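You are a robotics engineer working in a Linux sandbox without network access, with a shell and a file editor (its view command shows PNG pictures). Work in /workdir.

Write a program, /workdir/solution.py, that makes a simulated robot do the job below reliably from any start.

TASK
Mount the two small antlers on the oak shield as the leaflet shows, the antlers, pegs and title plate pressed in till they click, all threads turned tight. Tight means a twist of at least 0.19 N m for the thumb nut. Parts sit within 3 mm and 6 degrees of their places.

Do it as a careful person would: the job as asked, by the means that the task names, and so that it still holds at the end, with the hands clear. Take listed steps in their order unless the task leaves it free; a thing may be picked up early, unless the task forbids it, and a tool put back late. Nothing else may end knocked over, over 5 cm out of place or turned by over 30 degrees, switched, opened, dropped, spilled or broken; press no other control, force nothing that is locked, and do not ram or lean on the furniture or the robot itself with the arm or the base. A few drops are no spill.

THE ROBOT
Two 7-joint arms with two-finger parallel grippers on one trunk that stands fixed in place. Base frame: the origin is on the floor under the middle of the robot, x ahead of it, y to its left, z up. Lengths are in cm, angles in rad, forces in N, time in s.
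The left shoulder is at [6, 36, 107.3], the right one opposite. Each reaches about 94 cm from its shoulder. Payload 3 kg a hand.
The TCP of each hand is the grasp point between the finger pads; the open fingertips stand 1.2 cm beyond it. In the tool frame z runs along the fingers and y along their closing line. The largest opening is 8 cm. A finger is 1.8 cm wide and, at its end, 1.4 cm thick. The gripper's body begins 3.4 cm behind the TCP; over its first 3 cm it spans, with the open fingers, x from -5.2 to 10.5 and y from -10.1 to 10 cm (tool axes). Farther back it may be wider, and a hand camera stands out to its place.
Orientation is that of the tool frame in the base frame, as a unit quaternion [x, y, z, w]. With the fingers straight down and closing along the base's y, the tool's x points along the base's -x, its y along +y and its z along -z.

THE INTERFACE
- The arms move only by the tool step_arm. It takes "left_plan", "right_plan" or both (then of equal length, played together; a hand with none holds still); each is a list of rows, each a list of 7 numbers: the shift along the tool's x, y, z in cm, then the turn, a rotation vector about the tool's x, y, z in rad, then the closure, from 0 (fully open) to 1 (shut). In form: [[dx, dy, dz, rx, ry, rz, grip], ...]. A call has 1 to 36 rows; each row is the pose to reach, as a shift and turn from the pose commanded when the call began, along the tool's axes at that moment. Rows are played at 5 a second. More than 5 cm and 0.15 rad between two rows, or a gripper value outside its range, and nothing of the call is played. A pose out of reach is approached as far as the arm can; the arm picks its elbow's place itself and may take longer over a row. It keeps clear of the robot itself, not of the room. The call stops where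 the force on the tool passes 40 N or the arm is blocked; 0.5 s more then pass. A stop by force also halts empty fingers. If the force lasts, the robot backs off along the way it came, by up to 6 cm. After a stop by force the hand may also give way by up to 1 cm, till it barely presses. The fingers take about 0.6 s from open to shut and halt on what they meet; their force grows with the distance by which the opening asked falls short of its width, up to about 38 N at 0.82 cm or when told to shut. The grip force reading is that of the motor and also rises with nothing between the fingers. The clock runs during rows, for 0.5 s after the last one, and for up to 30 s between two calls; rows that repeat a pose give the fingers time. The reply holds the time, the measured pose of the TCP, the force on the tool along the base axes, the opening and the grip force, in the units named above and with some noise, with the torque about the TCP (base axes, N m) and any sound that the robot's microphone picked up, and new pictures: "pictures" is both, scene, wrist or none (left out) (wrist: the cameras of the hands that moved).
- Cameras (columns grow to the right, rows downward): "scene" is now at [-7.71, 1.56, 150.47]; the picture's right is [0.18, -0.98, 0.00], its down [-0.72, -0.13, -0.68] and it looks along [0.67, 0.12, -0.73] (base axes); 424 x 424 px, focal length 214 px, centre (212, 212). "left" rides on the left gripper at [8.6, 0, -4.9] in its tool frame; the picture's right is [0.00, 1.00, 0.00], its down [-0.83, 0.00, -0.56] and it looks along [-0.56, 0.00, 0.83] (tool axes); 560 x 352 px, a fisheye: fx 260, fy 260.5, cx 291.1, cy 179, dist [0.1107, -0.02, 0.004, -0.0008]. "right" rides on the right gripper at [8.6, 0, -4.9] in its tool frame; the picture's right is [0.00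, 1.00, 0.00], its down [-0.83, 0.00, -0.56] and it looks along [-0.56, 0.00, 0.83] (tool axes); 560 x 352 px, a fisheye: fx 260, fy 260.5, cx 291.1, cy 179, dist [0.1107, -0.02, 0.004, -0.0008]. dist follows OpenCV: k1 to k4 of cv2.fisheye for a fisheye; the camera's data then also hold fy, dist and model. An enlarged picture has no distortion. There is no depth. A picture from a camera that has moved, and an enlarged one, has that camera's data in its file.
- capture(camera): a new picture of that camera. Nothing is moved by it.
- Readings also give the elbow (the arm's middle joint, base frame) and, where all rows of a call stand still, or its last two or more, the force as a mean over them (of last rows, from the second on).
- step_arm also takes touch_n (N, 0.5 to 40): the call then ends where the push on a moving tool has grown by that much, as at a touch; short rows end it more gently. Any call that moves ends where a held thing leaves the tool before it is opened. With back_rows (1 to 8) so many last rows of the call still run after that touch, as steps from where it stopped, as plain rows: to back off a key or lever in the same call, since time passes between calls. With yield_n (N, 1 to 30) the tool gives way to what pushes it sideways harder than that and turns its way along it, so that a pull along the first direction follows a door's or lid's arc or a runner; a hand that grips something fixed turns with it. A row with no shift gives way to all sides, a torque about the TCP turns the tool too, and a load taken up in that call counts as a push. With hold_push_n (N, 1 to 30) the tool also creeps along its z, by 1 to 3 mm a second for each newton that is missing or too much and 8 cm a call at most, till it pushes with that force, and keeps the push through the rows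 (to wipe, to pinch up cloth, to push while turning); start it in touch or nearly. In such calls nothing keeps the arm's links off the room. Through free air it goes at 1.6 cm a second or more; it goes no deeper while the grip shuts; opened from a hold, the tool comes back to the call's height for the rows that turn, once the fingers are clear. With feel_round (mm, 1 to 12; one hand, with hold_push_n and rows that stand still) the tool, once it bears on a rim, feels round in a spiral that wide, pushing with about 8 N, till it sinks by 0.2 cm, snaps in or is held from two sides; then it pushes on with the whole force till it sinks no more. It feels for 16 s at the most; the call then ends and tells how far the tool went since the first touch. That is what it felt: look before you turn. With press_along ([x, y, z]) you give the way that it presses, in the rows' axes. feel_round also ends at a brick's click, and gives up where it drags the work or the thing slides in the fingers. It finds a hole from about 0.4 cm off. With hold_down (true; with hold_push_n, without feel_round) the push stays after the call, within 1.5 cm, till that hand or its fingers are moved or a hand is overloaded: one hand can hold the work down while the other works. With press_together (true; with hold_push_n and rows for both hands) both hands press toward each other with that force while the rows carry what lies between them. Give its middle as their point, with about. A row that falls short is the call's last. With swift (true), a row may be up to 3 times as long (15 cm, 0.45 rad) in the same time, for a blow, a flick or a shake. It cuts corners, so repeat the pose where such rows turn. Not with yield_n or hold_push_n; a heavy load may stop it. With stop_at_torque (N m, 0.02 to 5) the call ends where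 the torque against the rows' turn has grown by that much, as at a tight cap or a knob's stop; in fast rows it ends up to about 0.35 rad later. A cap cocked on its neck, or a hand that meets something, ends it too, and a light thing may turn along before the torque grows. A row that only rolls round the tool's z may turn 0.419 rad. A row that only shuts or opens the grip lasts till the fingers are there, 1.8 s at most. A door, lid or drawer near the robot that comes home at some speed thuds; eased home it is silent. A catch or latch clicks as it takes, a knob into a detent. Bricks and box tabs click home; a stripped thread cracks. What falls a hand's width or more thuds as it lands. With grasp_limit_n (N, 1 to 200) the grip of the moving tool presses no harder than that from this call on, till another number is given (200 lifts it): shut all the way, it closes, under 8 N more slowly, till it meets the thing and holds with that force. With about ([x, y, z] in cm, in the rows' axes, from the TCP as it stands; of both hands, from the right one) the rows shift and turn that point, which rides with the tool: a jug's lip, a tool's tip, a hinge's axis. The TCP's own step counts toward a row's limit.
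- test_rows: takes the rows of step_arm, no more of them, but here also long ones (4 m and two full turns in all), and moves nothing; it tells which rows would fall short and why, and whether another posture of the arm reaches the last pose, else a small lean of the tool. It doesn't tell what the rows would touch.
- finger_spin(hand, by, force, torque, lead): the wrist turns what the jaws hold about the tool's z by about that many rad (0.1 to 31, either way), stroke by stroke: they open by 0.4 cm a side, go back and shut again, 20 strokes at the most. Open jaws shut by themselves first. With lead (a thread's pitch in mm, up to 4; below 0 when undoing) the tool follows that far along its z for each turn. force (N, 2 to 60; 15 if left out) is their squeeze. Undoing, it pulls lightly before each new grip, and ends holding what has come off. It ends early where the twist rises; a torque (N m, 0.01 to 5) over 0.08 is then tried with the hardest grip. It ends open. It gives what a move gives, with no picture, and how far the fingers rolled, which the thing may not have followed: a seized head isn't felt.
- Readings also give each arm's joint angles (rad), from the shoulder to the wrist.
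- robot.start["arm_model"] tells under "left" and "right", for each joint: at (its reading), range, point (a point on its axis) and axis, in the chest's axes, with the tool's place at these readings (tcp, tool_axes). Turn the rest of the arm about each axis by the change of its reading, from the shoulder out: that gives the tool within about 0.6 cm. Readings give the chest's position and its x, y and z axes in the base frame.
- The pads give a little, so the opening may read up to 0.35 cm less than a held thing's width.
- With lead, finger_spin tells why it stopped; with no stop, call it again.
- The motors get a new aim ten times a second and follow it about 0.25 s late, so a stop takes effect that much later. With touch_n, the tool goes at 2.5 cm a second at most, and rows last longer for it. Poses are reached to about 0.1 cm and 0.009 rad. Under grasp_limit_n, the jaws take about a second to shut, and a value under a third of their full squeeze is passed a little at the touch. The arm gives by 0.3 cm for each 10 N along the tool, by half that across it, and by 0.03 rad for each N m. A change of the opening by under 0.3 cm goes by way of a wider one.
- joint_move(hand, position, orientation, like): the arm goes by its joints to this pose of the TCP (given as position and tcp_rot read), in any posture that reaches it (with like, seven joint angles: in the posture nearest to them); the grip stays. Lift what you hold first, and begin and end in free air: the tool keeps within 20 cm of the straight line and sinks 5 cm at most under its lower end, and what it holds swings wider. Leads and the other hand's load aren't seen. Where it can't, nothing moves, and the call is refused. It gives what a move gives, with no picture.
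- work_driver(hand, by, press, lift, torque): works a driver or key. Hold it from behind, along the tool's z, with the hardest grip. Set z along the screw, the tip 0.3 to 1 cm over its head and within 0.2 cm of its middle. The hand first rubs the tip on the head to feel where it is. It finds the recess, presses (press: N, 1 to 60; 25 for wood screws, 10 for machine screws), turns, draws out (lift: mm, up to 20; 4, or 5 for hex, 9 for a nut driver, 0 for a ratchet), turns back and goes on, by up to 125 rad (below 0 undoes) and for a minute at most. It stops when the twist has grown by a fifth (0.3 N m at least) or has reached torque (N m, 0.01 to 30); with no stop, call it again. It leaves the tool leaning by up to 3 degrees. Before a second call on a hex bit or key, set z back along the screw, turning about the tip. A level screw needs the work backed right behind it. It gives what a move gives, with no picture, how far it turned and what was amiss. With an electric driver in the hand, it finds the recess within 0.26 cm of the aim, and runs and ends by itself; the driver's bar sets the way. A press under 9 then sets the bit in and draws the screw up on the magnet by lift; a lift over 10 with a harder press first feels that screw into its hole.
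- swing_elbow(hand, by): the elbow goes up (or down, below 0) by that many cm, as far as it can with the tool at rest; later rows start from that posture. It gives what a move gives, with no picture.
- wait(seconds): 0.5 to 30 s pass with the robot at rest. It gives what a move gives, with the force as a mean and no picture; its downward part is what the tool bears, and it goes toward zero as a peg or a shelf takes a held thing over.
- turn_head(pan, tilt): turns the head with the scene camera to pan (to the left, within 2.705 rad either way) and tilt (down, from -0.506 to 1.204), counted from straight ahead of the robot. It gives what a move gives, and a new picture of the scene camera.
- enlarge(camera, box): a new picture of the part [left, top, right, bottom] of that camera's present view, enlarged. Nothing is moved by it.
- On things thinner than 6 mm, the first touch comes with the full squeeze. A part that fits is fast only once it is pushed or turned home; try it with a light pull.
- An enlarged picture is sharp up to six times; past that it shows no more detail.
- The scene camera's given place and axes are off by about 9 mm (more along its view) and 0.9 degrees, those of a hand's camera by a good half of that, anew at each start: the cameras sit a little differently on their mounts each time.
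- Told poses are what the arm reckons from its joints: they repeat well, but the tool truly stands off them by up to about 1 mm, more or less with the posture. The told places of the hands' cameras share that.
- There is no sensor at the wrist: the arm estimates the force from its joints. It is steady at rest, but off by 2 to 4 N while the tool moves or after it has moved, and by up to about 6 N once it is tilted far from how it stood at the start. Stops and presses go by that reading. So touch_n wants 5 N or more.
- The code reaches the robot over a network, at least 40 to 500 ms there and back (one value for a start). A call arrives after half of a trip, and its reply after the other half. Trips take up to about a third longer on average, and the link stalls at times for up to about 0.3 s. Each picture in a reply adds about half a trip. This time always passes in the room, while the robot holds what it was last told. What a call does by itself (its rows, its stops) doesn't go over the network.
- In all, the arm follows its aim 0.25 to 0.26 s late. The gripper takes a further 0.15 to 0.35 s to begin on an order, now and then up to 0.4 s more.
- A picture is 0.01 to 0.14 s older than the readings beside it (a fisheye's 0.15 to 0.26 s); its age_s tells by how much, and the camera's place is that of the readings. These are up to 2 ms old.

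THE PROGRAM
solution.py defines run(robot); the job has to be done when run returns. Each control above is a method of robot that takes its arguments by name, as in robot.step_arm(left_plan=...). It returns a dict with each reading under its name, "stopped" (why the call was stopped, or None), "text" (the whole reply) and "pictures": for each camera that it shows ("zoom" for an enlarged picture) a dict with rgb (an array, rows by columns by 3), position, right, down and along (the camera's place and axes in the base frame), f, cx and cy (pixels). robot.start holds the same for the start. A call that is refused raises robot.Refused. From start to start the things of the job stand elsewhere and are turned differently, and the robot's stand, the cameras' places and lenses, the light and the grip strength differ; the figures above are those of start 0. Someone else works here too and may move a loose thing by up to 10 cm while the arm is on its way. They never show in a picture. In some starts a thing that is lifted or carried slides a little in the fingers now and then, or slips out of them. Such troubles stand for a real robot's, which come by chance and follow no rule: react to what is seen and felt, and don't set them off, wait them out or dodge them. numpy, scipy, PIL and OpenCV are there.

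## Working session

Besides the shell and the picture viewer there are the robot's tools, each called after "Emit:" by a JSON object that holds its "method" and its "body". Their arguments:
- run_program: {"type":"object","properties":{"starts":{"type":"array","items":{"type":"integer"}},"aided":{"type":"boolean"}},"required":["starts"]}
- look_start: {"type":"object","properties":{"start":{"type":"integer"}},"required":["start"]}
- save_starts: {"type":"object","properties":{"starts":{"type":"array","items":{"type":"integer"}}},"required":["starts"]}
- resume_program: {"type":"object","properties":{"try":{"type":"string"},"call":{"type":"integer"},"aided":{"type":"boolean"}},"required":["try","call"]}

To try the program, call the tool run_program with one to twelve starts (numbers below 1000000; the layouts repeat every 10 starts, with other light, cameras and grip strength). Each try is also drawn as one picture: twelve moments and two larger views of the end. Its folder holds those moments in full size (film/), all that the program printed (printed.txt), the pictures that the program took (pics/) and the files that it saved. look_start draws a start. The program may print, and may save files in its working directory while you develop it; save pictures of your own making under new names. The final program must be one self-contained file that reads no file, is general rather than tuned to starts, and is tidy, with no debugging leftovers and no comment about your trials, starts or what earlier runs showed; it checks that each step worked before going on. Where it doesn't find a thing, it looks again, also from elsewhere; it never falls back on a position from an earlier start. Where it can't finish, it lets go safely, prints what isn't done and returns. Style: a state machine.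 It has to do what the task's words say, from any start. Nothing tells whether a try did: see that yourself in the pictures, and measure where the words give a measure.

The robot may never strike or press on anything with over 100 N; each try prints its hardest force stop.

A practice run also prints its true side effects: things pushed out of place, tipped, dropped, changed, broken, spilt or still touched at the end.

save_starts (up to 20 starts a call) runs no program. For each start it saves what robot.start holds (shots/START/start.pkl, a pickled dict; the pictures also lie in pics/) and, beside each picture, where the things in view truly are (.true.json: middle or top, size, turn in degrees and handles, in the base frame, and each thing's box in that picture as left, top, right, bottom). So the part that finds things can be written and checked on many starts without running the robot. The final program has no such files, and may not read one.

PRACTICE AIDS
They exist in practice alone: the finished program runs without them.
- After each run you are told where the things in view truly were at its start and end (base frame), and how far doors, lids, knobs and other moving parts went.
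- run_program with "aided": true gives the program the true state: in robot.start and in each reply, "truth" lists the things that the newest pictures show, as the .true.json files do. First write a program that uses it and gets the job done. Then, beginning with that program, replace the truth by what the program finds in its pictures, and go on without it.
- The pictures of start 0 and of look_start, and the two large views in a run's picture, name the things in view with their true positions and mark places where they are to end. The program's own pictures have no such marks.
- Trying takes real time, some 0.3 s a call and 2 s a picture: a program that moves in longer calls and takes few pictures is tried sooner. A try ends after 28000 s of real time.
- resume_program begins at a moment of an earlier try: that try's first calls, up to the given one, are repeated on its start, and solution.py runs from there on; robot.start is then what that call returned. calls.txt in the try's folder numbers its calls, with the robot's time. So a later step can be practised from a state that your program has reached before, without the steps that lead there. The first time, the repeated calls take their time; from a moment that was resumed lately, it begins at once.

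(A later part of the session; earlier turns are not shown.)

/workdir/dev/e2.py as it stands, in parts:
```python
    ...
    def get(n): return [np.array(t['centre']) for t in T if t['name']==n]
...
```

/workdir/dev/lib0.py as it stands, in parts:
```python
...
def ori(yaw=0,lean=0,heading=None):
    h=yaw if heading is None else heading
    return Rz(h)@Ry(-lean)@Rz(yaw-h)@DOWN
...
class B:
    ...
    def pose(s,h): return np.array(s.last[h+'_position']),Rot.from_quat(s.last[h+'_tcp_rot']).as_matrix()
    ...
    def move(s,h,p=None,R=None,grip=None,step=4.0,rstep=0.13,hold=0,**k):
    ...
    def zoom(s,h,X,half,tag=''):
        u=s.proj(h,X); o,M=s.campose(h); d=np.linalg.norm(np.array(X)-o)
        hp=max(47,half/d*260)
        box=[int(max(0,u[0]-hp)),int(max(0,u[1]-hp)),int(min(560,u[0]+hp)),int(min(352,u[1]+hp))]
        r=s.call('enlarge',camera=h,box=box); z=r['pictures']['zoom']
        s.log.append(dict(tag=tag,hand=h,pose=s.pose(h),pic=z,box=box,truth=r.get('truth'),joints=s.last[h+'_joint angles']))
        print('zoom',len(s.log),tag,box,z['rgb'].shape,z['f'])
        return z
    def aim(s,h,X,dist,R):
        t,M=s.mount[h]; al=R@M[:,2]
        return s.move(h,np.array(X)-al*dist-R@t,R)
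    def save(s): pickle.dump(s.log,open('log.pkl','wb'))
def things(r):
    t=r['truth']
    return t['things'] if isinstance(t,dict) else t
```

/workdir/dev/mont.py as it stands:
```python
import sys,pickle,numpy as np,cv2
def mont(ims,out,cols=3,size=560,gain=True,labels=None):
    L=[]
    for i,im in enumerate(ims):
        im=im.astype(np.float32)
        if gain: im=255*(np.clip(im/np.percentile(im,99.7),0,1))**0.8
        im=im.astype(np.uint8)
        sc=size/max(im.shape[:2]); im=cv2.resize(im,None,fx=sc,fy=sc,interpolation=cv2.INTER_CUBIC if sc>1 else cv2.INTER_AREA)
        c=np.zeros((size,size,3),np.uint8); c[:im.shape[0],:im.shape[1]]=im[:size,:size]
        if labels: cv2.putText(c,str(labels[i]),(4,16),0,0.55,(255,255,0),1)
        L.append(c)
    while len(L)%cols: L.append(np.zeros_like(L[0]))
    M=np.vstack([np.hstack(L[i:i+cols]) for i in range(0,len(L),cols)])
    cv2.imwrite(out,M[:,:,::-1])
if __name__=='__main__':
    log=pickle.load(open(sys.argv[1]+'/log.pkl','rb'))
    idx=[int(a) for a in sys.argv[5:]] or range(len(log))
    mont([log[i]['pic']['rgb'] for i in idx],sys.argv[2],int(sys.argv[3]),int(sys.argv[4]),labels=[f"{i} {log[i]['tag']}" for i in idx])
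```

View /workdir/pics/a.png

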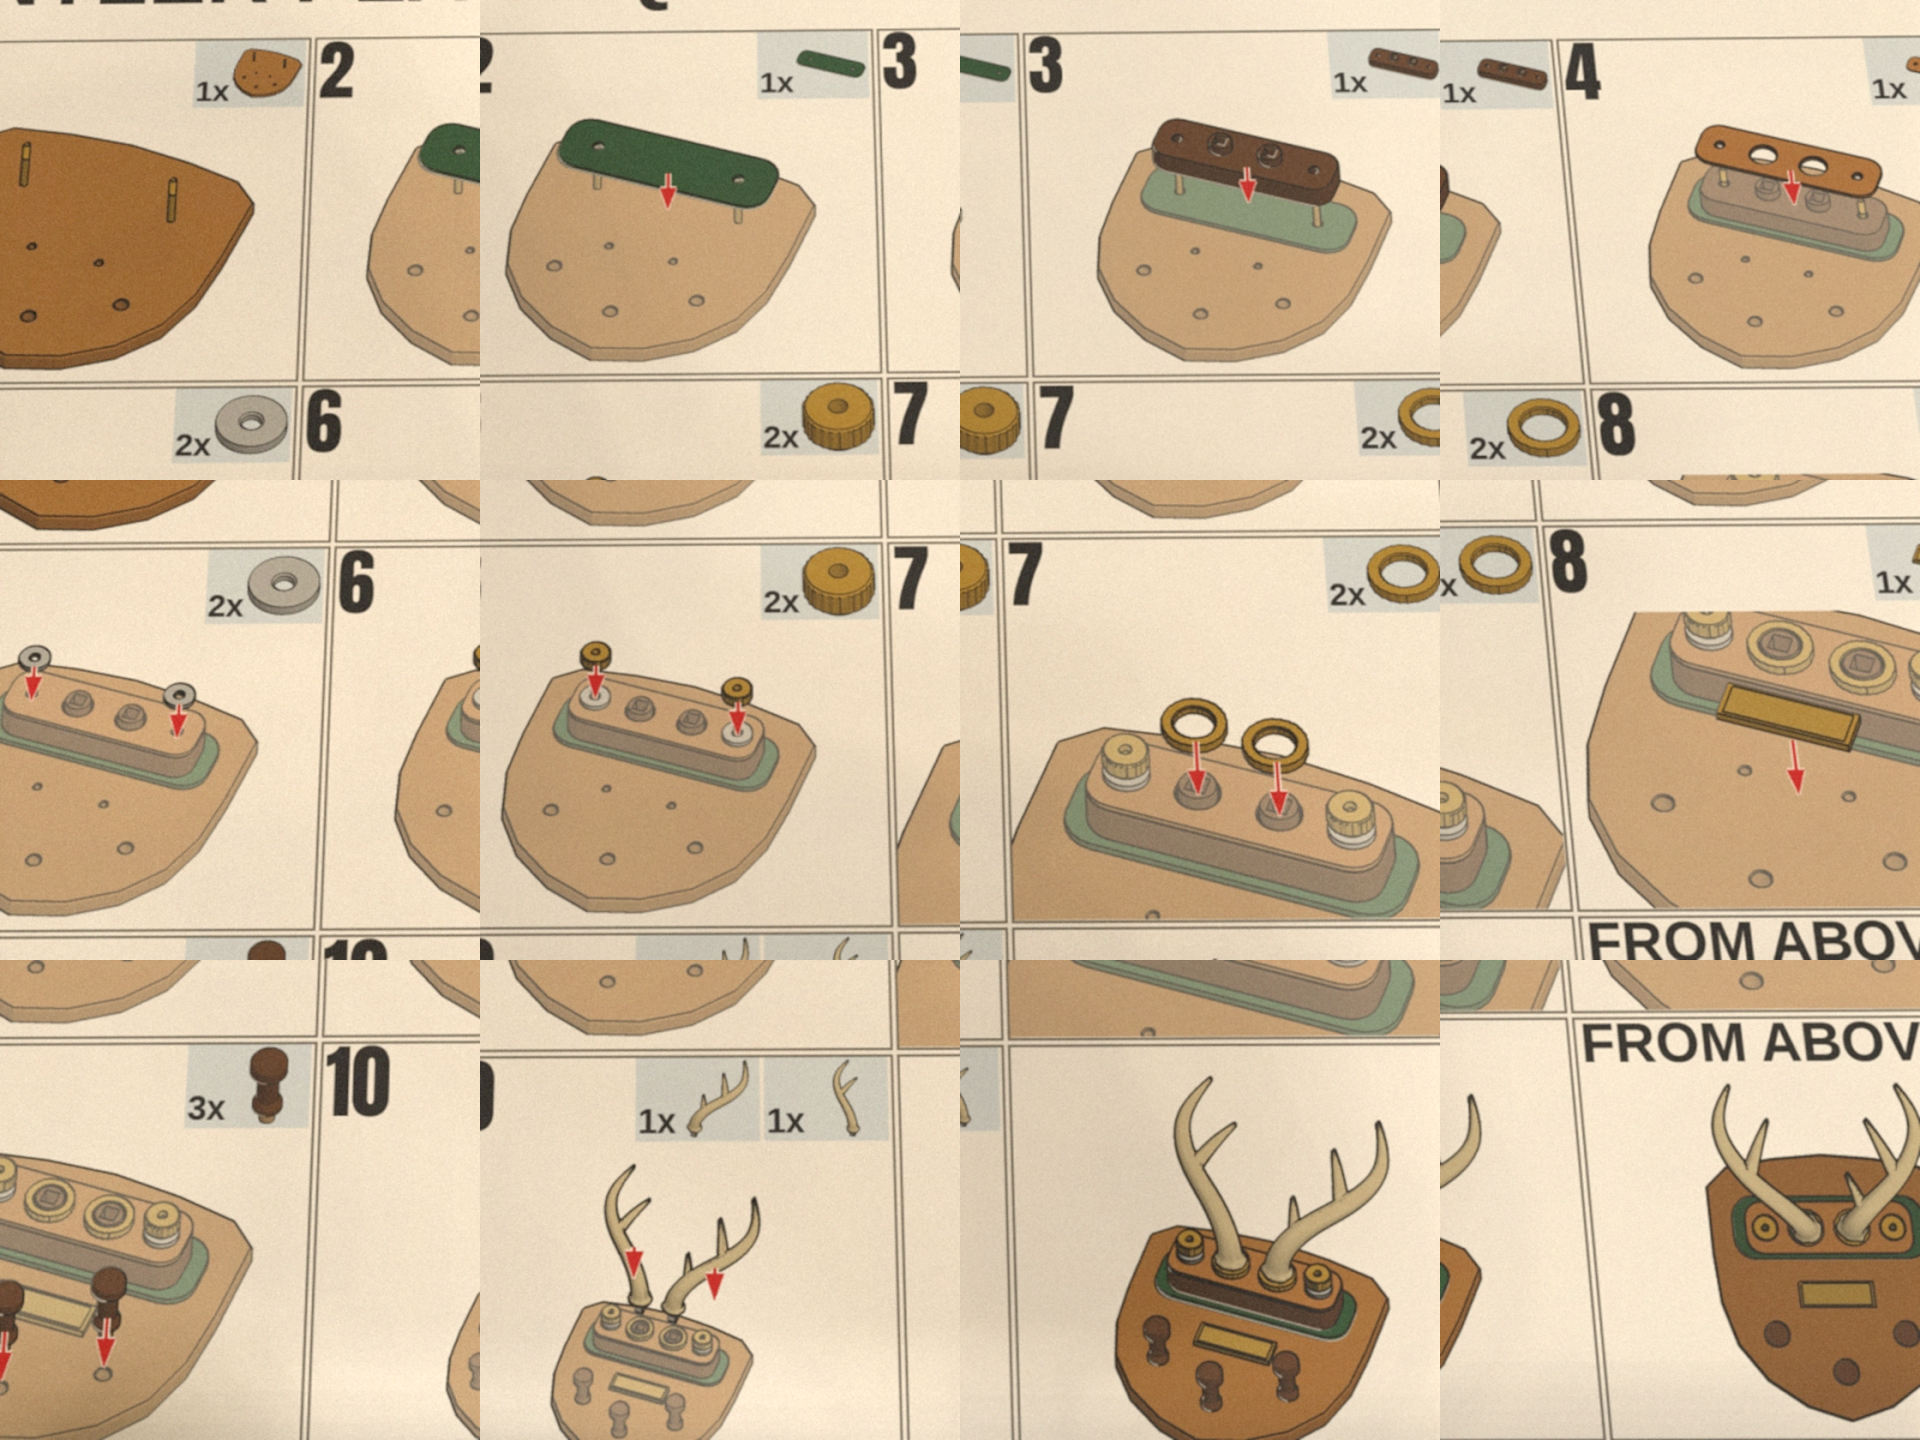

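View /workdir/pics/b.png

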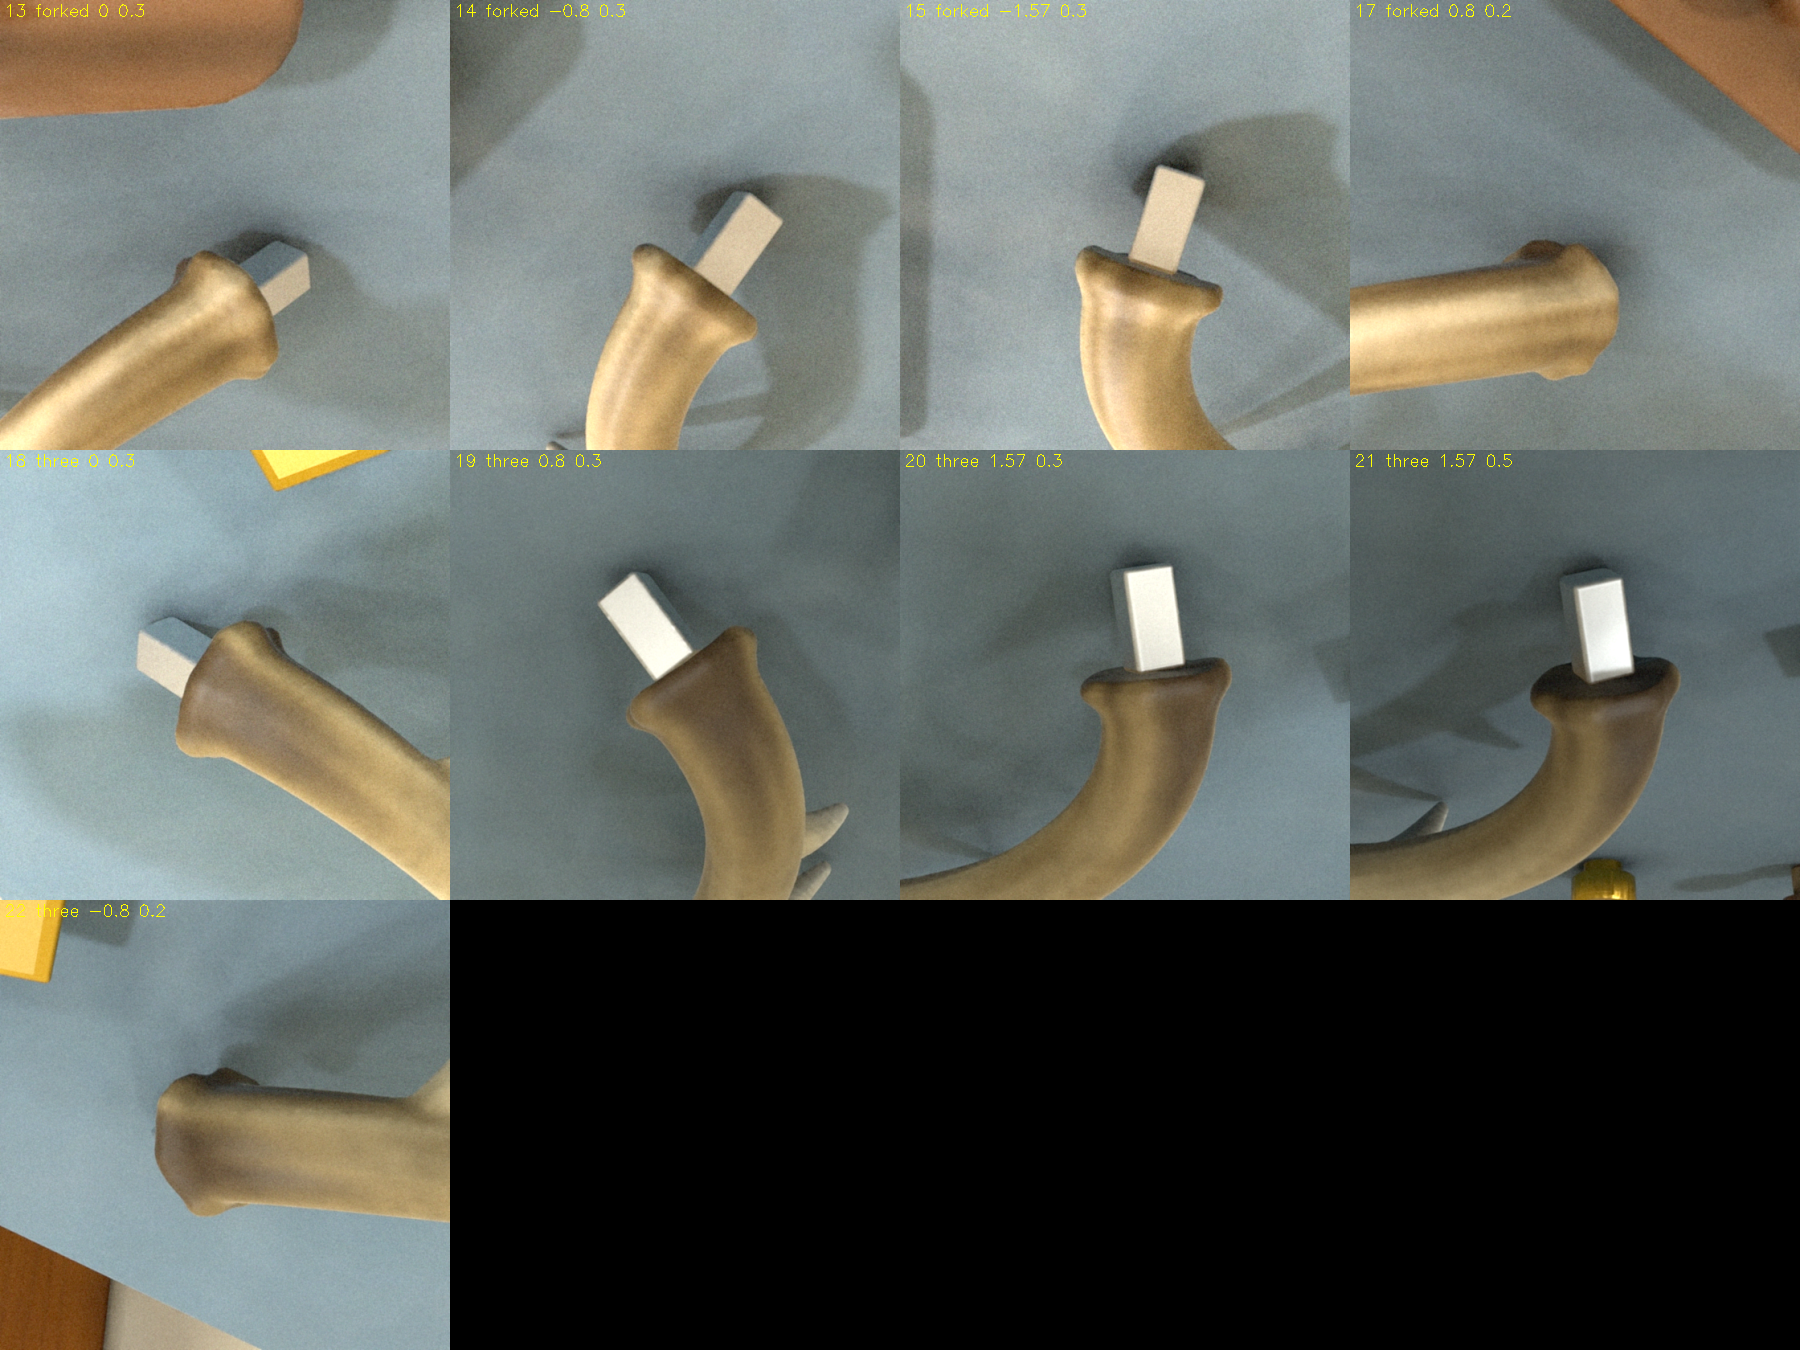

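```bash
cd /workdir; python3 -c "
import pickle,sys,numpy as np,cv2
rows=[]
for s in range(10):
    d=pickle.load(open(f'shots/{s}/start.pkl','rb'))
    P=d['pictures']
    print(s,[(c,P[c]['f'],P[c]['cx'],P[c]['cy'],P[c].get('fy'),P[c].get('dist')) for c in P])
    im=np.hstack([P['right']['rgb'][90:,60:500],P['left']['rgb'][90:,40:]])
    rows.append((255*np.clip(im/np.percentile(im,99.5),0,1)**0.8).astype(np.uint8))
M=np.hstack([np.vstack(rows[:5]),np.vstack(rows[5:])])
cv2.imwrite('pics/a.png',M[:,:,::-1])
"
```

```text
0 [('scene', 214.1, 212.0, 212.0, None, None), ('right', 260.0, 291.1, 179.0, 260.5, array([ 0.1107, -0.02  ,  0.004 , -0.0008])), ('left', 260.0, 291.1, 179.0, 260.5, array([ 0.1107, -0.02  ,  0.004 , -0.0008]))]
1 [('scene', 217.0, 212.0, 212.0, None, None), ('right', 260.0, 291.1, 179.0, 260.5, array([ 0.1107, -0.02  ,  0.004 , -0.0008])), ('left', 260.0, 291.1, 179.0, 260.5, array([ 0.1107, -0.02  ,  0.004 , -0.0008]))]
2 [('scene', 206.0, 212.0, 212.0, None, None), ('right', 260.0, 291.1, 179.0, 260.5, array([ 0.1107, -0.02  ,  0.004 , -0.0008])), ('left', 260.0, 291.1, 179.0, 260.5, array([ 0.1107, -0.02  ,  0.004 , -0.0008]))]
3 [('scene', 168.8, 212.0, 212.0, None, None), ('right', 260.0, 291.1, 179.0, 260.5, array([ 0.1107, -0.02  ,  0.004 , -0.0008])), ('left', 260.0, 291.1, 179.0, 260.5, array([ 0.1107, -0.02  ,  0.004 , -0.0008]))]
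4 [('scene', 169.6, 212.0, 212.0, None, None), ('right', 260.0, 291.1, 179.0, 260.5, array([ 0.1107, -0.02  ,  0.004 , -0.0008])), ('left', 260.0, 291.1, 179.0, 260.5, array([ 0.1107, -0.02  ,  0.004 , -0.0008]))]
5 [('scene', 191.8, 212.0, 212.0, None, None), ('right', 260.0, 291.1, 179.0, 260.5, array([ 0.1107, -0.02  ,  0.004 , -0.0008])), ('left', 260.0, 291.1, 179.0, 260.5, array([ 0.1107, -0.02  ,  0.004 , -0.0008]))]
6 [('scene', 194.4, 212.0, 212.0, None, None), ('right', 260.0, 291.1, 179.0, 260.5, array([ 0.1107, -0.02  ,  0.004 , -0.0008])), ('left', 260.0, 291.1, 179.0, 260.5, array([ 0.1107, -0.02  ,  0.004 , -0.0008]))]
7 [('scene', 214.2, 212.0, 212.0, None, None), ('right', 260.0, 291.1, 179.0, 260.5, array([ 0.1107, -0.02  ,  0.004 , -0.0008])), ('left', 260.0, 291.1, 179.0, 260.5, array([ 0.1107, -0.02  ,  0.004 , -0.0008]))]
8 [('scene', 188.8, 212.0, 212.0, None, None), ('right', 260.0, 291.1, 179.0, 260.5, array([ 0.1107, -0.02  ,  0.004 , -0.0008])), ('left', 260.0, 291.1, 179.0, 260.5, array([ 0.1107, -0.02  ,  0.004 , -0.0008]))]
9 [('scene', 205.5, 212.0, 212.0, None, None), ('right', 260.0, 291.1, 179.0, 260.5, array([ 0.1107, -0.02  ,  0.004 , -0.0008])), ('left', 260.0, 291.1, 179.0, 260.5, array([ 0.1107, -0.02  ,  0.004 , -0.0008]))]
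```

View /workdir/pics/a.png

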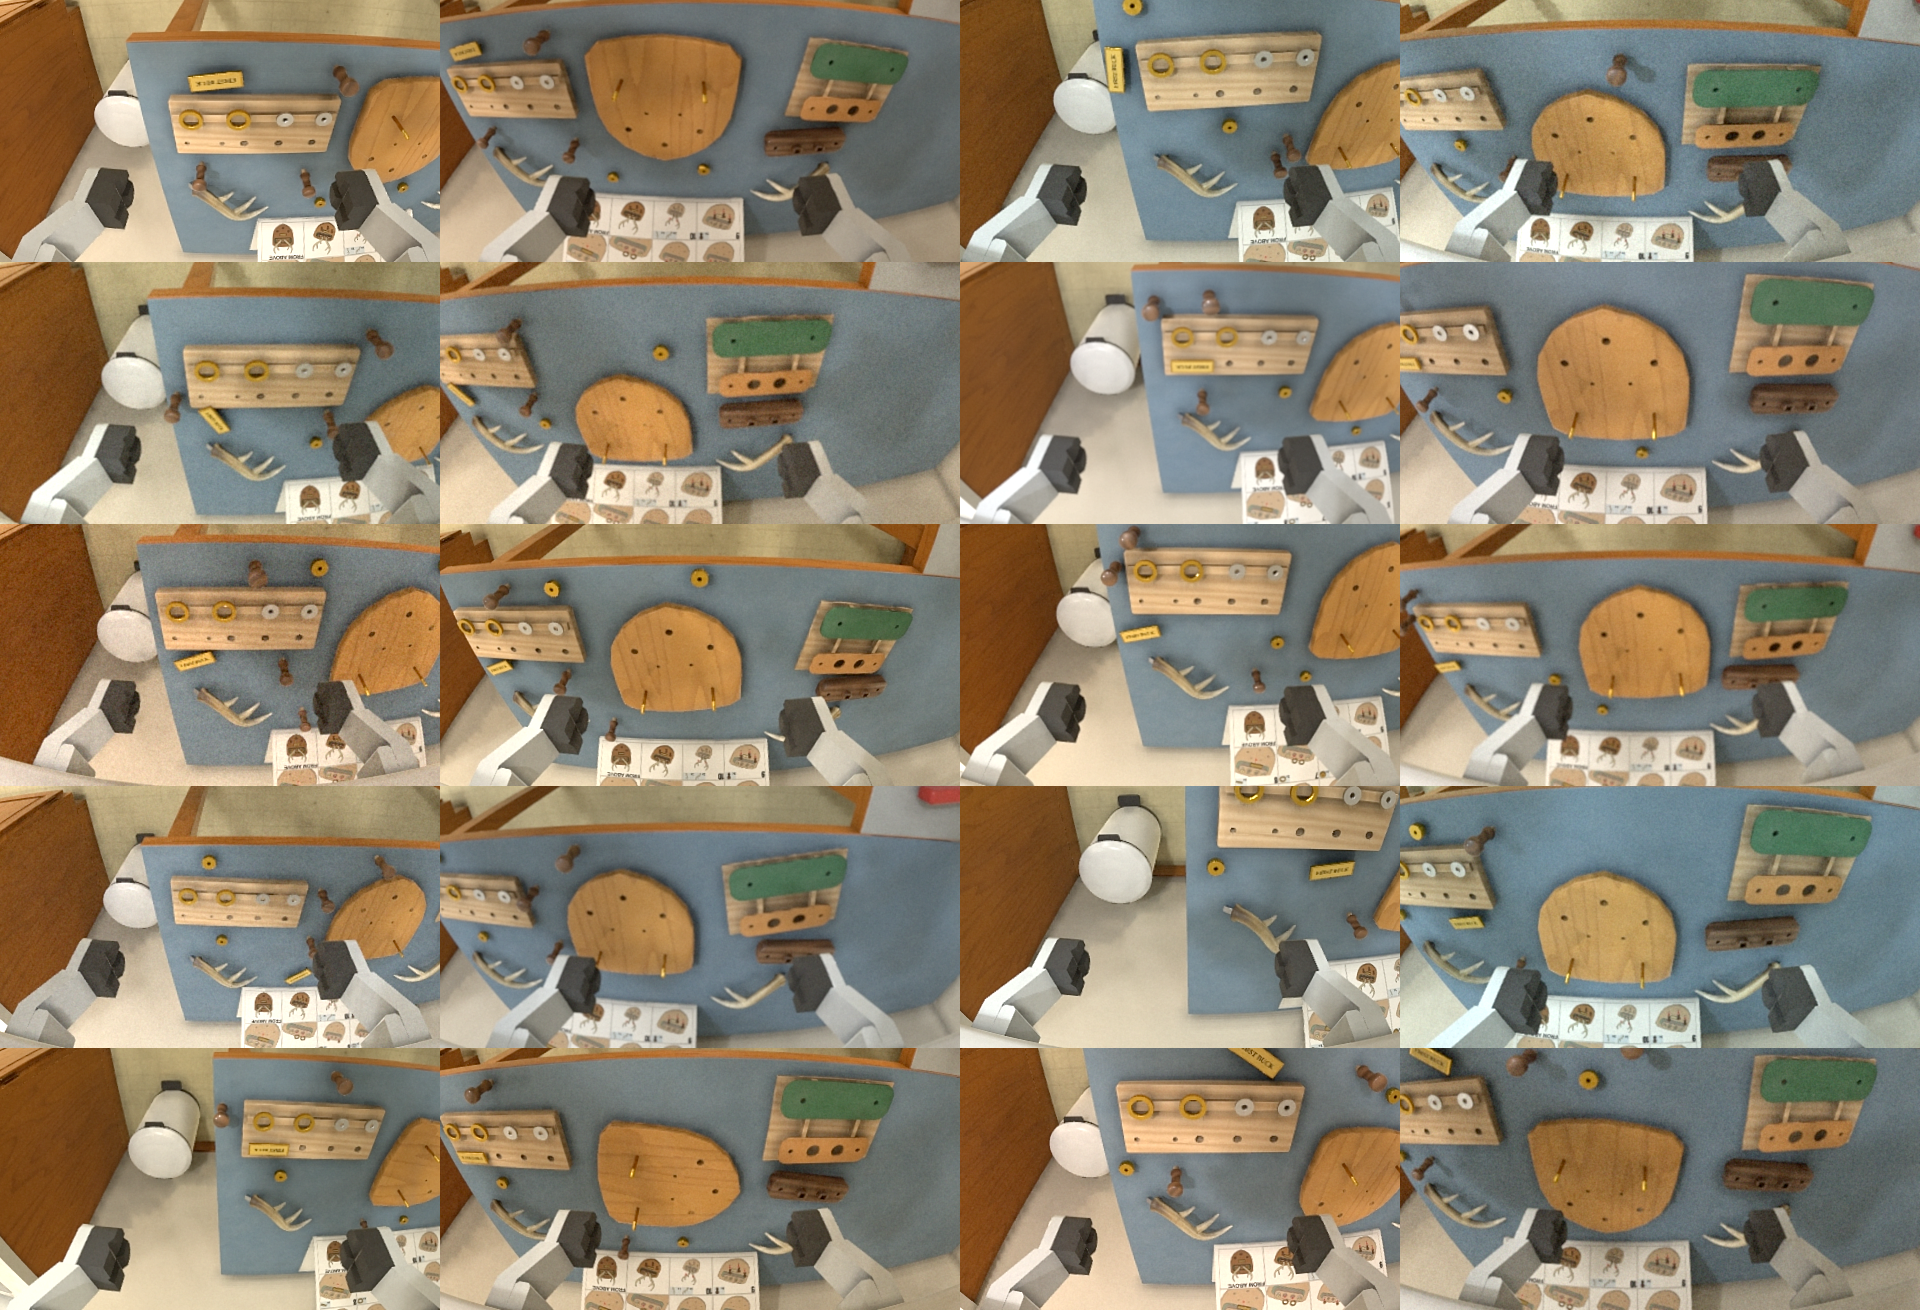

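```bash
cd /workdir/dev; cat > e3.py <<'E'
def run(robot):
    b=B(robot)
    T=things(robot.start)
    def get(n): return [np.array(t['centre']) for t in T if t['name']==n]
    def test(h,p,R):
        p0,R0=b.pose(h); d=R0.T@(np.array(p)-p0); w=Rot.from_matrix(R0.T@R).as_rotvec()
        r=robot.test_rows(**{h+'_plan':[[*map(float,d),*map(float,w),0.]]}); print(p,{k:v for k,v in r.items() if k not in('truth',)})
    test('left',[84,36,81],ori()); test('left',[86,36,81],ori()); test('left',[88,36,81],ori())
    test('left',[93,36,76],ori(0,0.8));test('left',[94.5,36,76],ori(0,0.8));test('left',[96,36,76],ori(0,0.8))
    # view the left hand with the right camera
    b.move('left',[55,20,100],ori(0,0))
    X=np.array([55,20,103.])
    b.move('right',[55,-15,100],ori(1.57,0))
    b.aim('right',X,36,ori(1.5708,1.5708-0.594)); print(b.pose('right')[0])
    for yaw in (0,-1.5708,-3.1416,1.5708):
        if yaw==1.5708: b.move('left',[55,20,100],ori(-1,0))
        b.move('left',[55,20,100],ori(yaw,0)); print(b.last['left_joint angles']); b.zoom('right',X,14,'hand %s'%yaw); b.log[-1]['other']=b.pose('left')
    b.move('left',[55,20,100],ori(0,0),grip=1.0,hold=4);  b.zoom('right',X-[0,0,2],6,'hand shut'); b.log[-1]['other']=b.pose('left')
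    b.move('left',[55,20,100],ori(-1.5708,0),grip=1.0,hold=4);  b.zoom('right',X-[0,0,2],6,'hand shut'); b.log[-1]['other']=b.pose('left')
    b.zoom('left',b.pose('left')[0],3,'own shut')
    b.move('left',[55,20,100],ori(-1.5708,0),grip=0.7,hold=4); b.zoom('left',b.pose('left')[0],3,'own 0.7'); print(b.last['text'])
    b.save()
E
cat lib0.py e3.py > ../solution.py
```

```text
(no output)
```

Emit:
{"method": "run_program", "body": {"starts": [1], "aided": true}}

```text
start 1: the program ran to its end; ended at 34 s after 25 calls; force stops 0; side effects: none; picture: runs/006_start1/film.png
truly, at the start (base frame, cm): oak shield middle [81.3, 17.2, 77.5], turned -87.0 degrees; backing pad middle [61.0, 41.3, 75.8], turned -87.0 degrees; walnut block middle [78.4, 42.3, 75.7], turned -86.0 degrees; leather cover middle [70.0, 41.8, 75.8], turned -87.0 degrees; thick washer middle [63.1, -2.5, 76.5], turned 180.0 degrees; thick washer middle [63.1, -8.3, 76.5], turned 180.0 degrees; brass collar middle [63.1, -15.0, 76.6], turned 180.0 degrees; brass collar middle [63.1, -21.8, 76.6], turned 180.0 degrees; thumb nut middle [63.9, 24.2, 74.8], turned 166.0 degrees; thumb nut middle [82.3, -2.2, 74.8], turned 9.0 degrees; forked antler middle [91.3, 43.3, 74.9], turned -172.0 degrees; three-point antler middle [87.3, -15.3, 74.8], turned -8.0 degrees; title plate middle [74.4, -21.2, 75.0], turned 26.0 degrees; hanging peg middle [58.1, 1.2, 76.9], turned -157.0 degrees; hanging peg middle [69.6, -27.2, 76.9], turned -122.0 degrees; hanging peg middle [74.4, -1.8, 76.9], turned 162.0 degrees
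truly, at the end (base frame, cm): oak shield middle [81.3, 17.2, 77.5], turned -87.0 degrees; backing pad middle [61.0, 41.3, 75.8], turned -87.0 degrees; walnut block middle [78.4, 42.3, 75.7], turned -86.0 degrees; leather cover middle [70.0, 41.8, 75.8], turned -87.0 degrees; thick washer middle [63.1, -2.5, 76.5], turned 180.0 degrees; thick washer middle [63.1, -8.3, 76.5], turned 180.0 degrees; brass collar middle [63.1, -15.0, 76.6], turned 180.0 degrees; brass collar middle [63.1, -21.8, 76.6], turned 180.0 degrees; thumb nut middle [63.9, 24.2, 74.8], turned 166.0 degrees; thumb nut middle [82.3, -2.2, 74.8], turned 9.0 degrees; forked antler middle [91.3, 43.3, 74.9], turned -172.0 degrees; three-point antler middle [87.3, -15.3, 74.8], turned -8.0 degrees; title plate middle [74.4, -21.2, 75.0], turned 26.0 degrees; hanging peg middle [58.1, 1.2, 76.9], turned -157.0 degrees; hanging peg middle [69.6, -27.2, 76.9], turned -122.0 degrees; hanging peg middle [74.4, -1.8, 76.9], turned 162.0 degrees
ches the last pose from here; it does with the tool turned by [0.0, -0.524, 0.0] rad about the base axes)', 'left hand would fall short': 'row 1 (row 1: the arm is stretched; short by 1.7 cm and 0.0 rad; no clear posture reaches the last pose from here; it does with the tool turned by [0.0, -0.524, 0.0] rad about the base axes)', 'pictures': {}}
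[93, 36, 76] {'stopped': None, 'text': 'every row is in reach', 'every row is in reach': '', 'pictures': {}}
[94.5, 36, 76] {'stopped': None, 'text': 'every row is in reach', 'every row is in reach': '', 'pictures': {}}
[96, 36, 76] {'stopped': None, 'text': 'left hand would fall short: row 1 (row 1: the arm is stretched; short by 1.0 cm and 0.017 rad; no clear posture reaches the last pose from here)', 'left hand would fall short': 'row 1 (row 1: the arm is stretched; short by 1.0 cm and 0.017 rad; no clear posture reaches the last pose from here)', 'pictures': {}}
[ 55.12  -7.06 107.37]
[0.131, -0.009, 0.187, 2.274, 0.002, 0.874, 0.316]
zoom 1 hand 0 [191, 76, 394, 279] (560, 560, 3) 666.0
[0.138, -0.007, 0.178, 2.272, 0.002, 0.88, -1.258]
zoom 2 hand -1.5708 [191, 76, 394, 279] (560, 560, 3) 666.0
[0.145, -0.009, 0.171, 2.276, -0.002, 0.873, -2.822]
zoom 3 hand -3.1416 [191, 76, 394, 279] (560, 560, 3) 666.0
[0.129, -0.01, 0.185, 2.278, 0.003, 0.871, 1.88]
zoom 4 hand 1.5708 [191, 76, 394, 279] (560, 560, 3) 666.0
zoom 5 hand shut [246, 116, 340, 210] (560, 560, 3) 1518.2
zoom 6 hand shut [246, 116, 340, 210] (560, 560, 3) 1518.2
zoom 7 own shut [213, 223, 372, 352] (560, 560, 3) 800.3
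zoom 8 own 0.7 [213, 223, 372, 352] (560, 560, 3) 800.3
time: 34.1
left_position: [55.0, 20.01, 100.03]
left_tcp_rot: [0.706, 0.708, 0.001, 0.001]
left_contact_force: [-0.3, 1.9, -0.2]
left_mean force: [-0.23, 1.77, -0.29]
left_ft_torque: [-0.31, -0.16, -0.15]
left_width: 2.42
left_gripper_force: 0.0
left_joint angles: [0.141, -0.01, 0.173, 2.276, 0.0, 0.873, -1.255]
left_elbow: [13.5, 33.5, 138.98]
right_position: [55.12, -7.09, 107.33]
right_tcp_rot: [-0.622, 0.626, 0.332, 0.335]
right_contact_force: [0.1, 0.9, -1.4]
right_mean force: [0.15, 0.81, -1.44]
right_ft_torque: [0.3, 0.03, -0.17]
right_width: 8.01
right_gripper_force: 0.0
right_joint angles: [0.279, -0.01, 0.045, 2.238, 1.236, 0.983, -2.026]
right_elbow: [13.52, -33.4, 138.99]
left joints allow a turn about the tool's z of: [2.269, -3.316]
chest position: [-0.0, -0.0, 107.31]
chest axes: [[1.0, 0.0, 0.0], [0.0, 1.0, 0.0], [0.0, 0.0, 1.0]]
head pan, tilt: [0.075, 0.59]
```

```bash
cd /workdir; head -c 900 runs/006_start1/printed.txt; python3 -c "
import pickle,sys,numpy as np,cv2
sys.path.insert(0,'dev')
from mont import mont
log=pickle.load(open('runs/006_start1/log.pkl','rb'))
ims=[]
for e in log:
    z=e['pic']; im=z['rgb'].copy(); im=(255*np.clip(im/np.percentile(im,99.7),0,1)**0.8).astype(np.uint8)
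    if 'other' in e:
        p,R=e['other']; M=np.array([z['right'],z['down'],z['along']])
        def pr(X):
            v=M@(X-z['position']); return (int(z['cx']+z['f']*v[0]/v[2]),int(z['cy']+z['f']*v[1]/v[2]))
        st=2 if z['f']<1000 else 1
        for a in range(-14,15,st):
            for c in range(-4,20,st):
                cv2.circle(im,pr(p+np.array([a,0,c])),2 if (a and c) else 3,(255,0,0) if (a%10 and c%10) else (0,255,0),-1)
    ims.append(im[::-1,::-1])
mont(ims,'pics/a.png',4,480,gain=False)
"
```

```text
[84, 36, 81] {'stopped': None, 'text': 'every row is in reach', 'every row is in reach': '', 'pictures': {}}
[86, 36, 81] {'stopped': None, 'text': 'every row is in reach', 'every row is in reach': '', 'pictures': {}}
[88, 36, 81] {'stopped': None, 'text': 'left hand would fall short: row 1 (row 1: the arm is stretched; short by 1.7 cm and 0.0 rad; no clear posture reaches the last pose from here; it does with the tool turned by [0.0, -0.524, 0.0] rad about the base axes)', 'left hand would fall short': 'row 1 (row 1: the arm is stretched; short by 1.7 cm and 0.0 rad; no clear posture reaches the last pose from here; it does with the tool turned by [0.0, -0.524, 0.0] rad about the base axes)', 'pictures': {}}
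[93, 36, 76] {'stopped': None, 'text': 'every row is in reach', 'every row is in reach': '', 'pictures': {}}
[94.5, 36, 76] {'stopped': None, 'text': 'every row is in reach', 'every
```

View /workdir/pics/a.png

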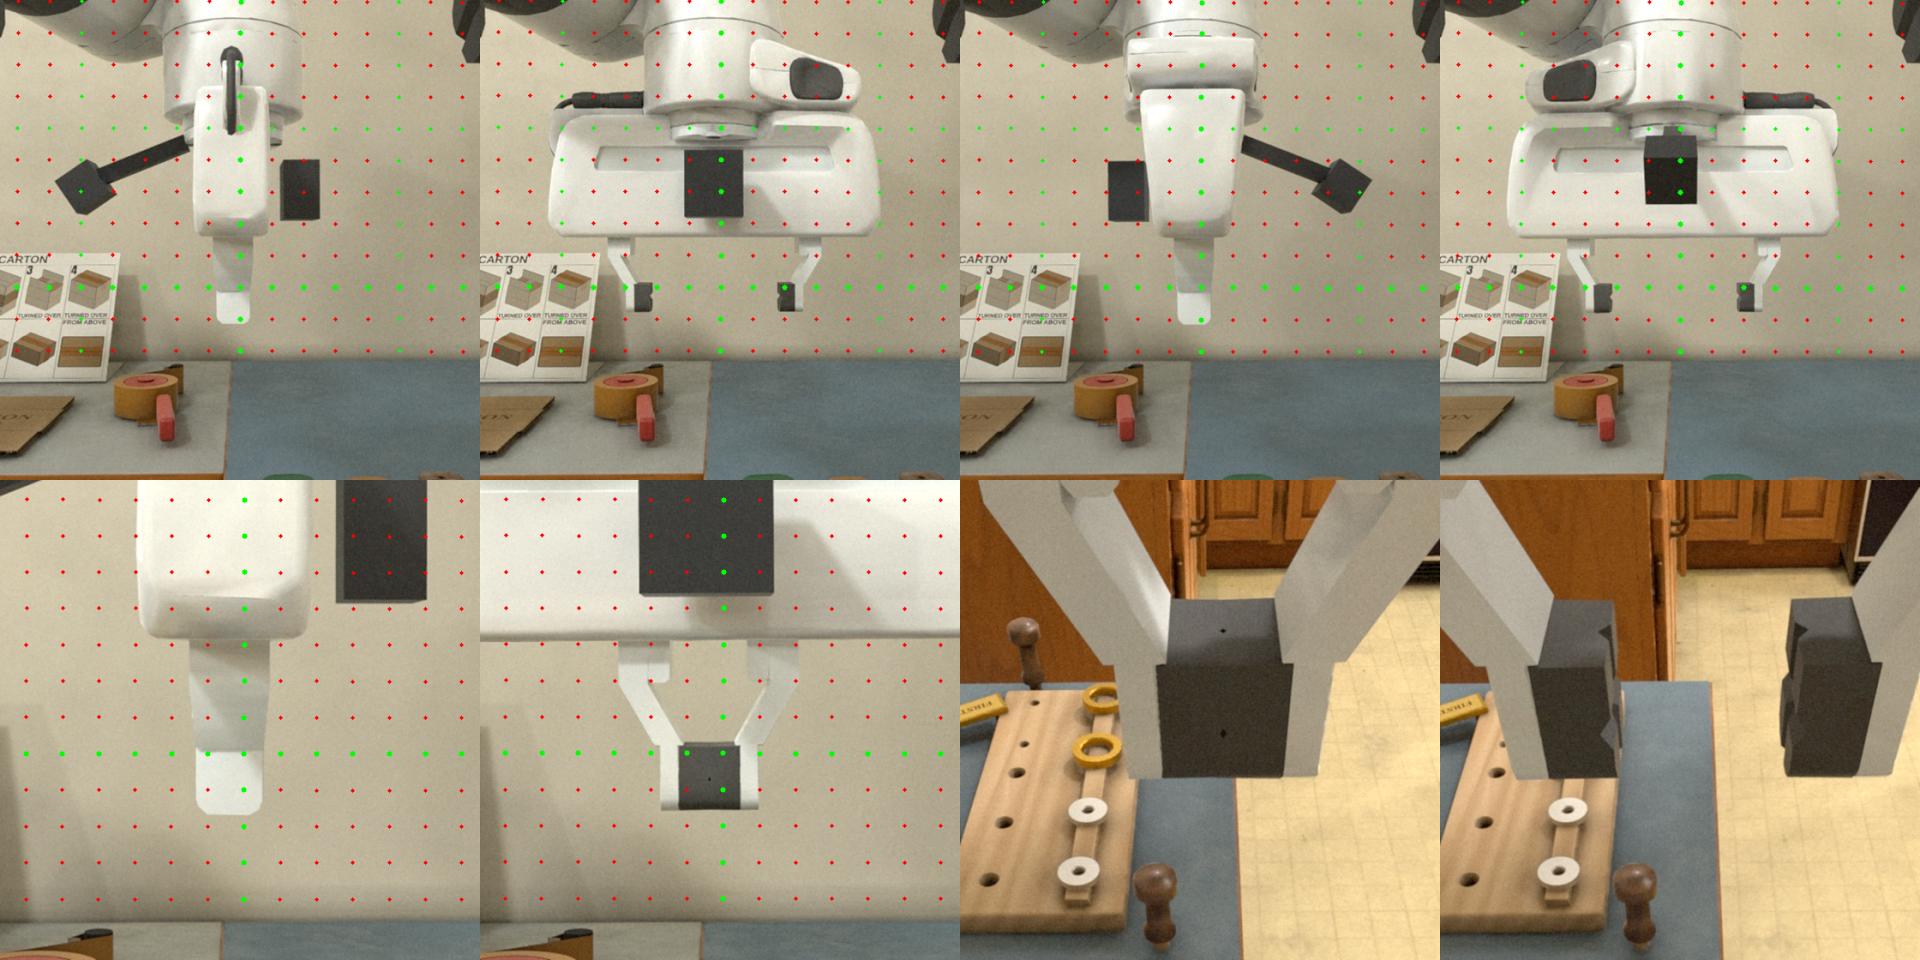

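```bash
cd /workdir/dev; cat > e4.py <<'E'
def run(robot):
    b=B(robot)
    T=things(robot.start)
    def get(n): return [np.array(t['centre']) for t in T if t['name']==n]
    def shot(h,X,d,R,half,tag):
        t,M=b.mount[h]; al=R@M[:,2]
        b.move(h,np.array(X)-al*d-R@t,R,hold=2); b.zoom(h,X,half,tag)
    t0=time.time()
    b.move('right',[45,-30,104],ori())
    sh=get('oak shield')[0]-[0,0,2]
    for yaw,lean in [(0,-0.4),(0,0.1),(1.0,-0.2),(-1.0,-0.2),(-2.0,-0.3),(-3.0,-0.2)]:
        shot('left',sh,28,ori(yaw,lean),14,'shield')
    b.move('left',[65,35,100],ori(-1.5))
    for n in ['backing pad','leather cover','walnut block']:
        X=get(n)[0]
        for yaw,lean in [(0,-0.2),(-1.57,-0.1),(1.2,0.1)]:
            if yaw==1.2: b.move('left',None,ori(0))
            shot('left',X,23,ori(yaw,lean),11,n)
    X=get('forked antler')[0]+[-1,0,1]
    for yaw,lean in [(0,-0.3),(0,0.3),(0.8,0.2),(-0.8,0.2),(-0.8,-0.2),(-1.57,0.1)]:
        shot('left',X,23,ori(yaw,lean),10,'forked')
    X=X+[-4.3,5.7,-0.5]
    for yaw,lean in [(0,0.3),(-0.8,0.3),(-1.4,0.3),(-0.6,0.0)]:
        shot('left',X,17,ori(yaw,lean),4,'forked tenon')
    b.move('left',[50,50,104],ori())
    X=get('brass collar')[0]+[3,2.5,0]
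    for yaw,lean in [(0,-0.4),(0,0.1),(1.0,-0.2),(-1.0,-0.2),(2.0,-0.3),(3.0,-0.2)]:
        if yaw==2.0: b.move('right',None,ori(0.5))
        shot('right',X,28,ori(yaw,lean),15,'board')
    b.move('right',None,ori(1.5))
    for n in ['thick washer','brass collar','title plate','hanging peg','thumb nut']:
        X=sorted(get(n),key=lambda X:np.hypot(X[0]-6,X[1]+36))[0]
        for yaw,lean in [(0,-0.2),(1.2,0.0),(0,0.45)]:
            shot('right',X,18,ori(yaw,lean),4.5,n)
    X=get('three-point antler')[0]+[0,0,1]
    for yaw,lean in [(0,-0.3),(0,0.3),(-0.8,0.2),(0.8,0.2),(0.8,-0.2),(1.57,0.1)]:
        shot('right',X,23,ori(yaw,lean),10,'three')
    X=X+[-4.3,-5.7,-0.5]
    for yaw,lean in [(0,0.3),(0.8,0.3),(1.4,0.3),(0.6,0.0)]:
        shot('right',X,17,ori(yaw,lean),4,'three tenon')
    print(time.time()-t0)
    b.save()
E
cat lib0.py e4.py > ../solution.py; sed -i "s/print('zoom',len(s.log),tag,box,z\['rgb'\].shape,z\['f'\])/pass/" ../solution.py
```

```text
(no output)
```

Emit:
{"method": "run_program", "body": {"starts": [7], "aided": true}}

```text
start 7: the program ran to its end; ended at 177 s after 120 calls; force stops 0; side effects: none; picture: runs/007_start7/film.png
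truly, at the start (base frame, cm): oak shield middle [69.8, 19.1, 77.5], turned -87.0 degrees; backing pad middle [59.7, 44.1, 75.8], turned -87.0 degrees; walnut block middle [77.5, 42.3, 75.7], turned -92.0 degrees; leather cover middle [68.7, 44.6, 75.8], turned -87.0 degrees; thick washer middle [63.1, -2.5, 76.5], turned 180.0 degrees; thick washer middle [63.1, -8.3, 76.5], turned 180.0 degrees; brass collar middle [63.1, -15.0, 76.6], turned 180.0 degrees; brass collar middle [63.1, -21.8, 76.6], turned 180.0 degrees; thumb nut middle [87.8, 9.6, 74.8], turned -72.0 degrees; thumb nut middle [78.0, 1.1, 74.8], turned -161.0 degrees; forked antler middle [91.3, 43.3, 74.9], turned -172.0 degrees; three-point antler middle [87.3, -15.3, 74.8], turned -8.0 degrees; title plate middle [75.8, -24.1, 74.8], turned 103.0 degrees; hanging peg middle [57.5, -23.2, 76.9], turned 19.0 degrees; hanging peg middle [86.2, -1.8, 76.9], turned -68.0 degrees; hanging peg middle [62.9, -26.6, 76.9], turned 103.0 degrees
truly, at the end (base frame, cm): oak shield middle [69.8, 19.1, 77.5], turned -87.0 degrees; backing pad middle [59.7, 44.1, 75.8], turned -87.0 degrees; walnut block middle [77.5, 42.3, 75.7], turned -92.0 degrees; leather cover middle [68.7, 44.6, 75.8], turned -87.0 degrees; thick washer middle [63.1, -2.5, 76.5], turned 180.0 degrees; thick washer middle [63.1, -8.3, 76.5], turned 180.0 degrees; brass collar middle [63.1, -15.0, 76.6], turned 180.0 degrees; brass collar middle [63.1, -21.8, 76.6], turned 180.0 degrees; thumb nut middle [87.8, 9.6, 74.8], turned -72.0 degrees; thumb nut middle [78.0, 1.1, 74.8], turned -161.0 degrees; forked antler middle [91.3, 43.3, 74.9], turned -172.0 degrees; three-point antler middle [87.3, -15.3, 74.8], turned -8.0 degrees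; title plate middle [75.8, -24.1, 74.8], turned 103.0 degrees; hanging peg middle [57.5, -23.2, 76.9], turned 19.0 degrees; hanging peg middle [86.2, -1.8, 76.9], turned -68.0 degrees; hanging peg middle [62.9, -26.6, 76.9], turned 103.0 degrees
150.16037464141846
```

```bash
cd /workdir; python3 -c "
import pickle,sys,numpy as np,cv2
sys.path.insert(0,'dev')
from mont import mont
from scipy.spatial.transform import Rotation as Rot
log=pickle.load(open('runs/007_start7/log.pkl','rb'))
mont([e['pic']['rgb'] for e in log],'pics/a.png',10,190,gain=False,labels=list(range(len(log))))
np.set_printoptions(precision=4,suppress=True)
for h in ('left','right'):
    A=[];B=[]
    for e in log:
        if e['hand']==h:
            p,R=e['pose']; z=e['pic']; A.append(R.T@(z['position']-p)); B.append(Rot.from_matrix(R.T@np.array([z['right'],z['down'],z['along']]).T).as_matrix())
    print(h,np.mean(A,0),np.std(A,0),np.mean(B,0),np.std(B,0).max())
for s in range(10):
    d=pickle.load(open(f'shots/{s}/start.pkl','rb')); z=d['pictures']['left']; R=Rot.from_quat(d['left_tcp_rot']).as_matrix()
    print(R.T@(z['position']-d['left_position']),R.T@z['along'])
print({k:v for k,v in log[0]['pic'].items() if k!='rgb'})
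"
```

```text
left [ 8.6072  0.0293 -4.7714] [0.0441 0.0334 0.0204] [[-0.0007 -0.8268 -0.5625]
 [ 1.     -0.0006 -0.0005]
 [ 0.0001 -0.5625  0.8268]] 0.0008221518551019576
right [ 8.5599 -0.0279 -4.8711] [0.0344 0.0327 0.0223] [[-0.0007 -0.8268 -0.5625]
 [ 1.     -0.0006 -0.0003]
 [-0.0001 -0.5625  0.8268]] 0.0009088989745639406
[ 8.5699  0.0671 -4.73  ] [-0.5637  0.0005  0.826 ]
[ 8.59 -0.07 -4.76] [-0.563   0.0011  0.8264]
[ 8.5601 -0.0429 -4.74  ] [-0.563  -0.0007  0.8264]
[ 8.5395  0.01   -4.7629] [-0.5623  0.      0.8269]
[ 8.5603 -0.0671 -4.7871] [-0.5615  0.0008  0.8274]
[ 8.5206 -0.01   -4.7271] [-0.5621 -0.0004  0.827 ]
[ 8.55   -0.0171 -4.8   ] [-0.5619  0.0012  0.8272]
[ 8.61  0.07 -4.76] [-0.5627 -0.0007  0.8266]
[ 8.6605  0.01   -4.7573] [-0.5619  0.0002  0.8271]
[ 8.65  0.01 -4.82] [-0.5619  0.001   0.8272]
{'position': array([ 64.29,  19.1 , 102.97]), 'right': array([0.0008, 1.    , 0.0006]), 'down': array([ 0.9801, -0.0009,  0.1988]), 'along': array([ 0.1988,  0.0004, -0.9801]), 'f': 494.4, 'cx': 280.0, 'cy': 281.1, 'age_s': 0.219}
```

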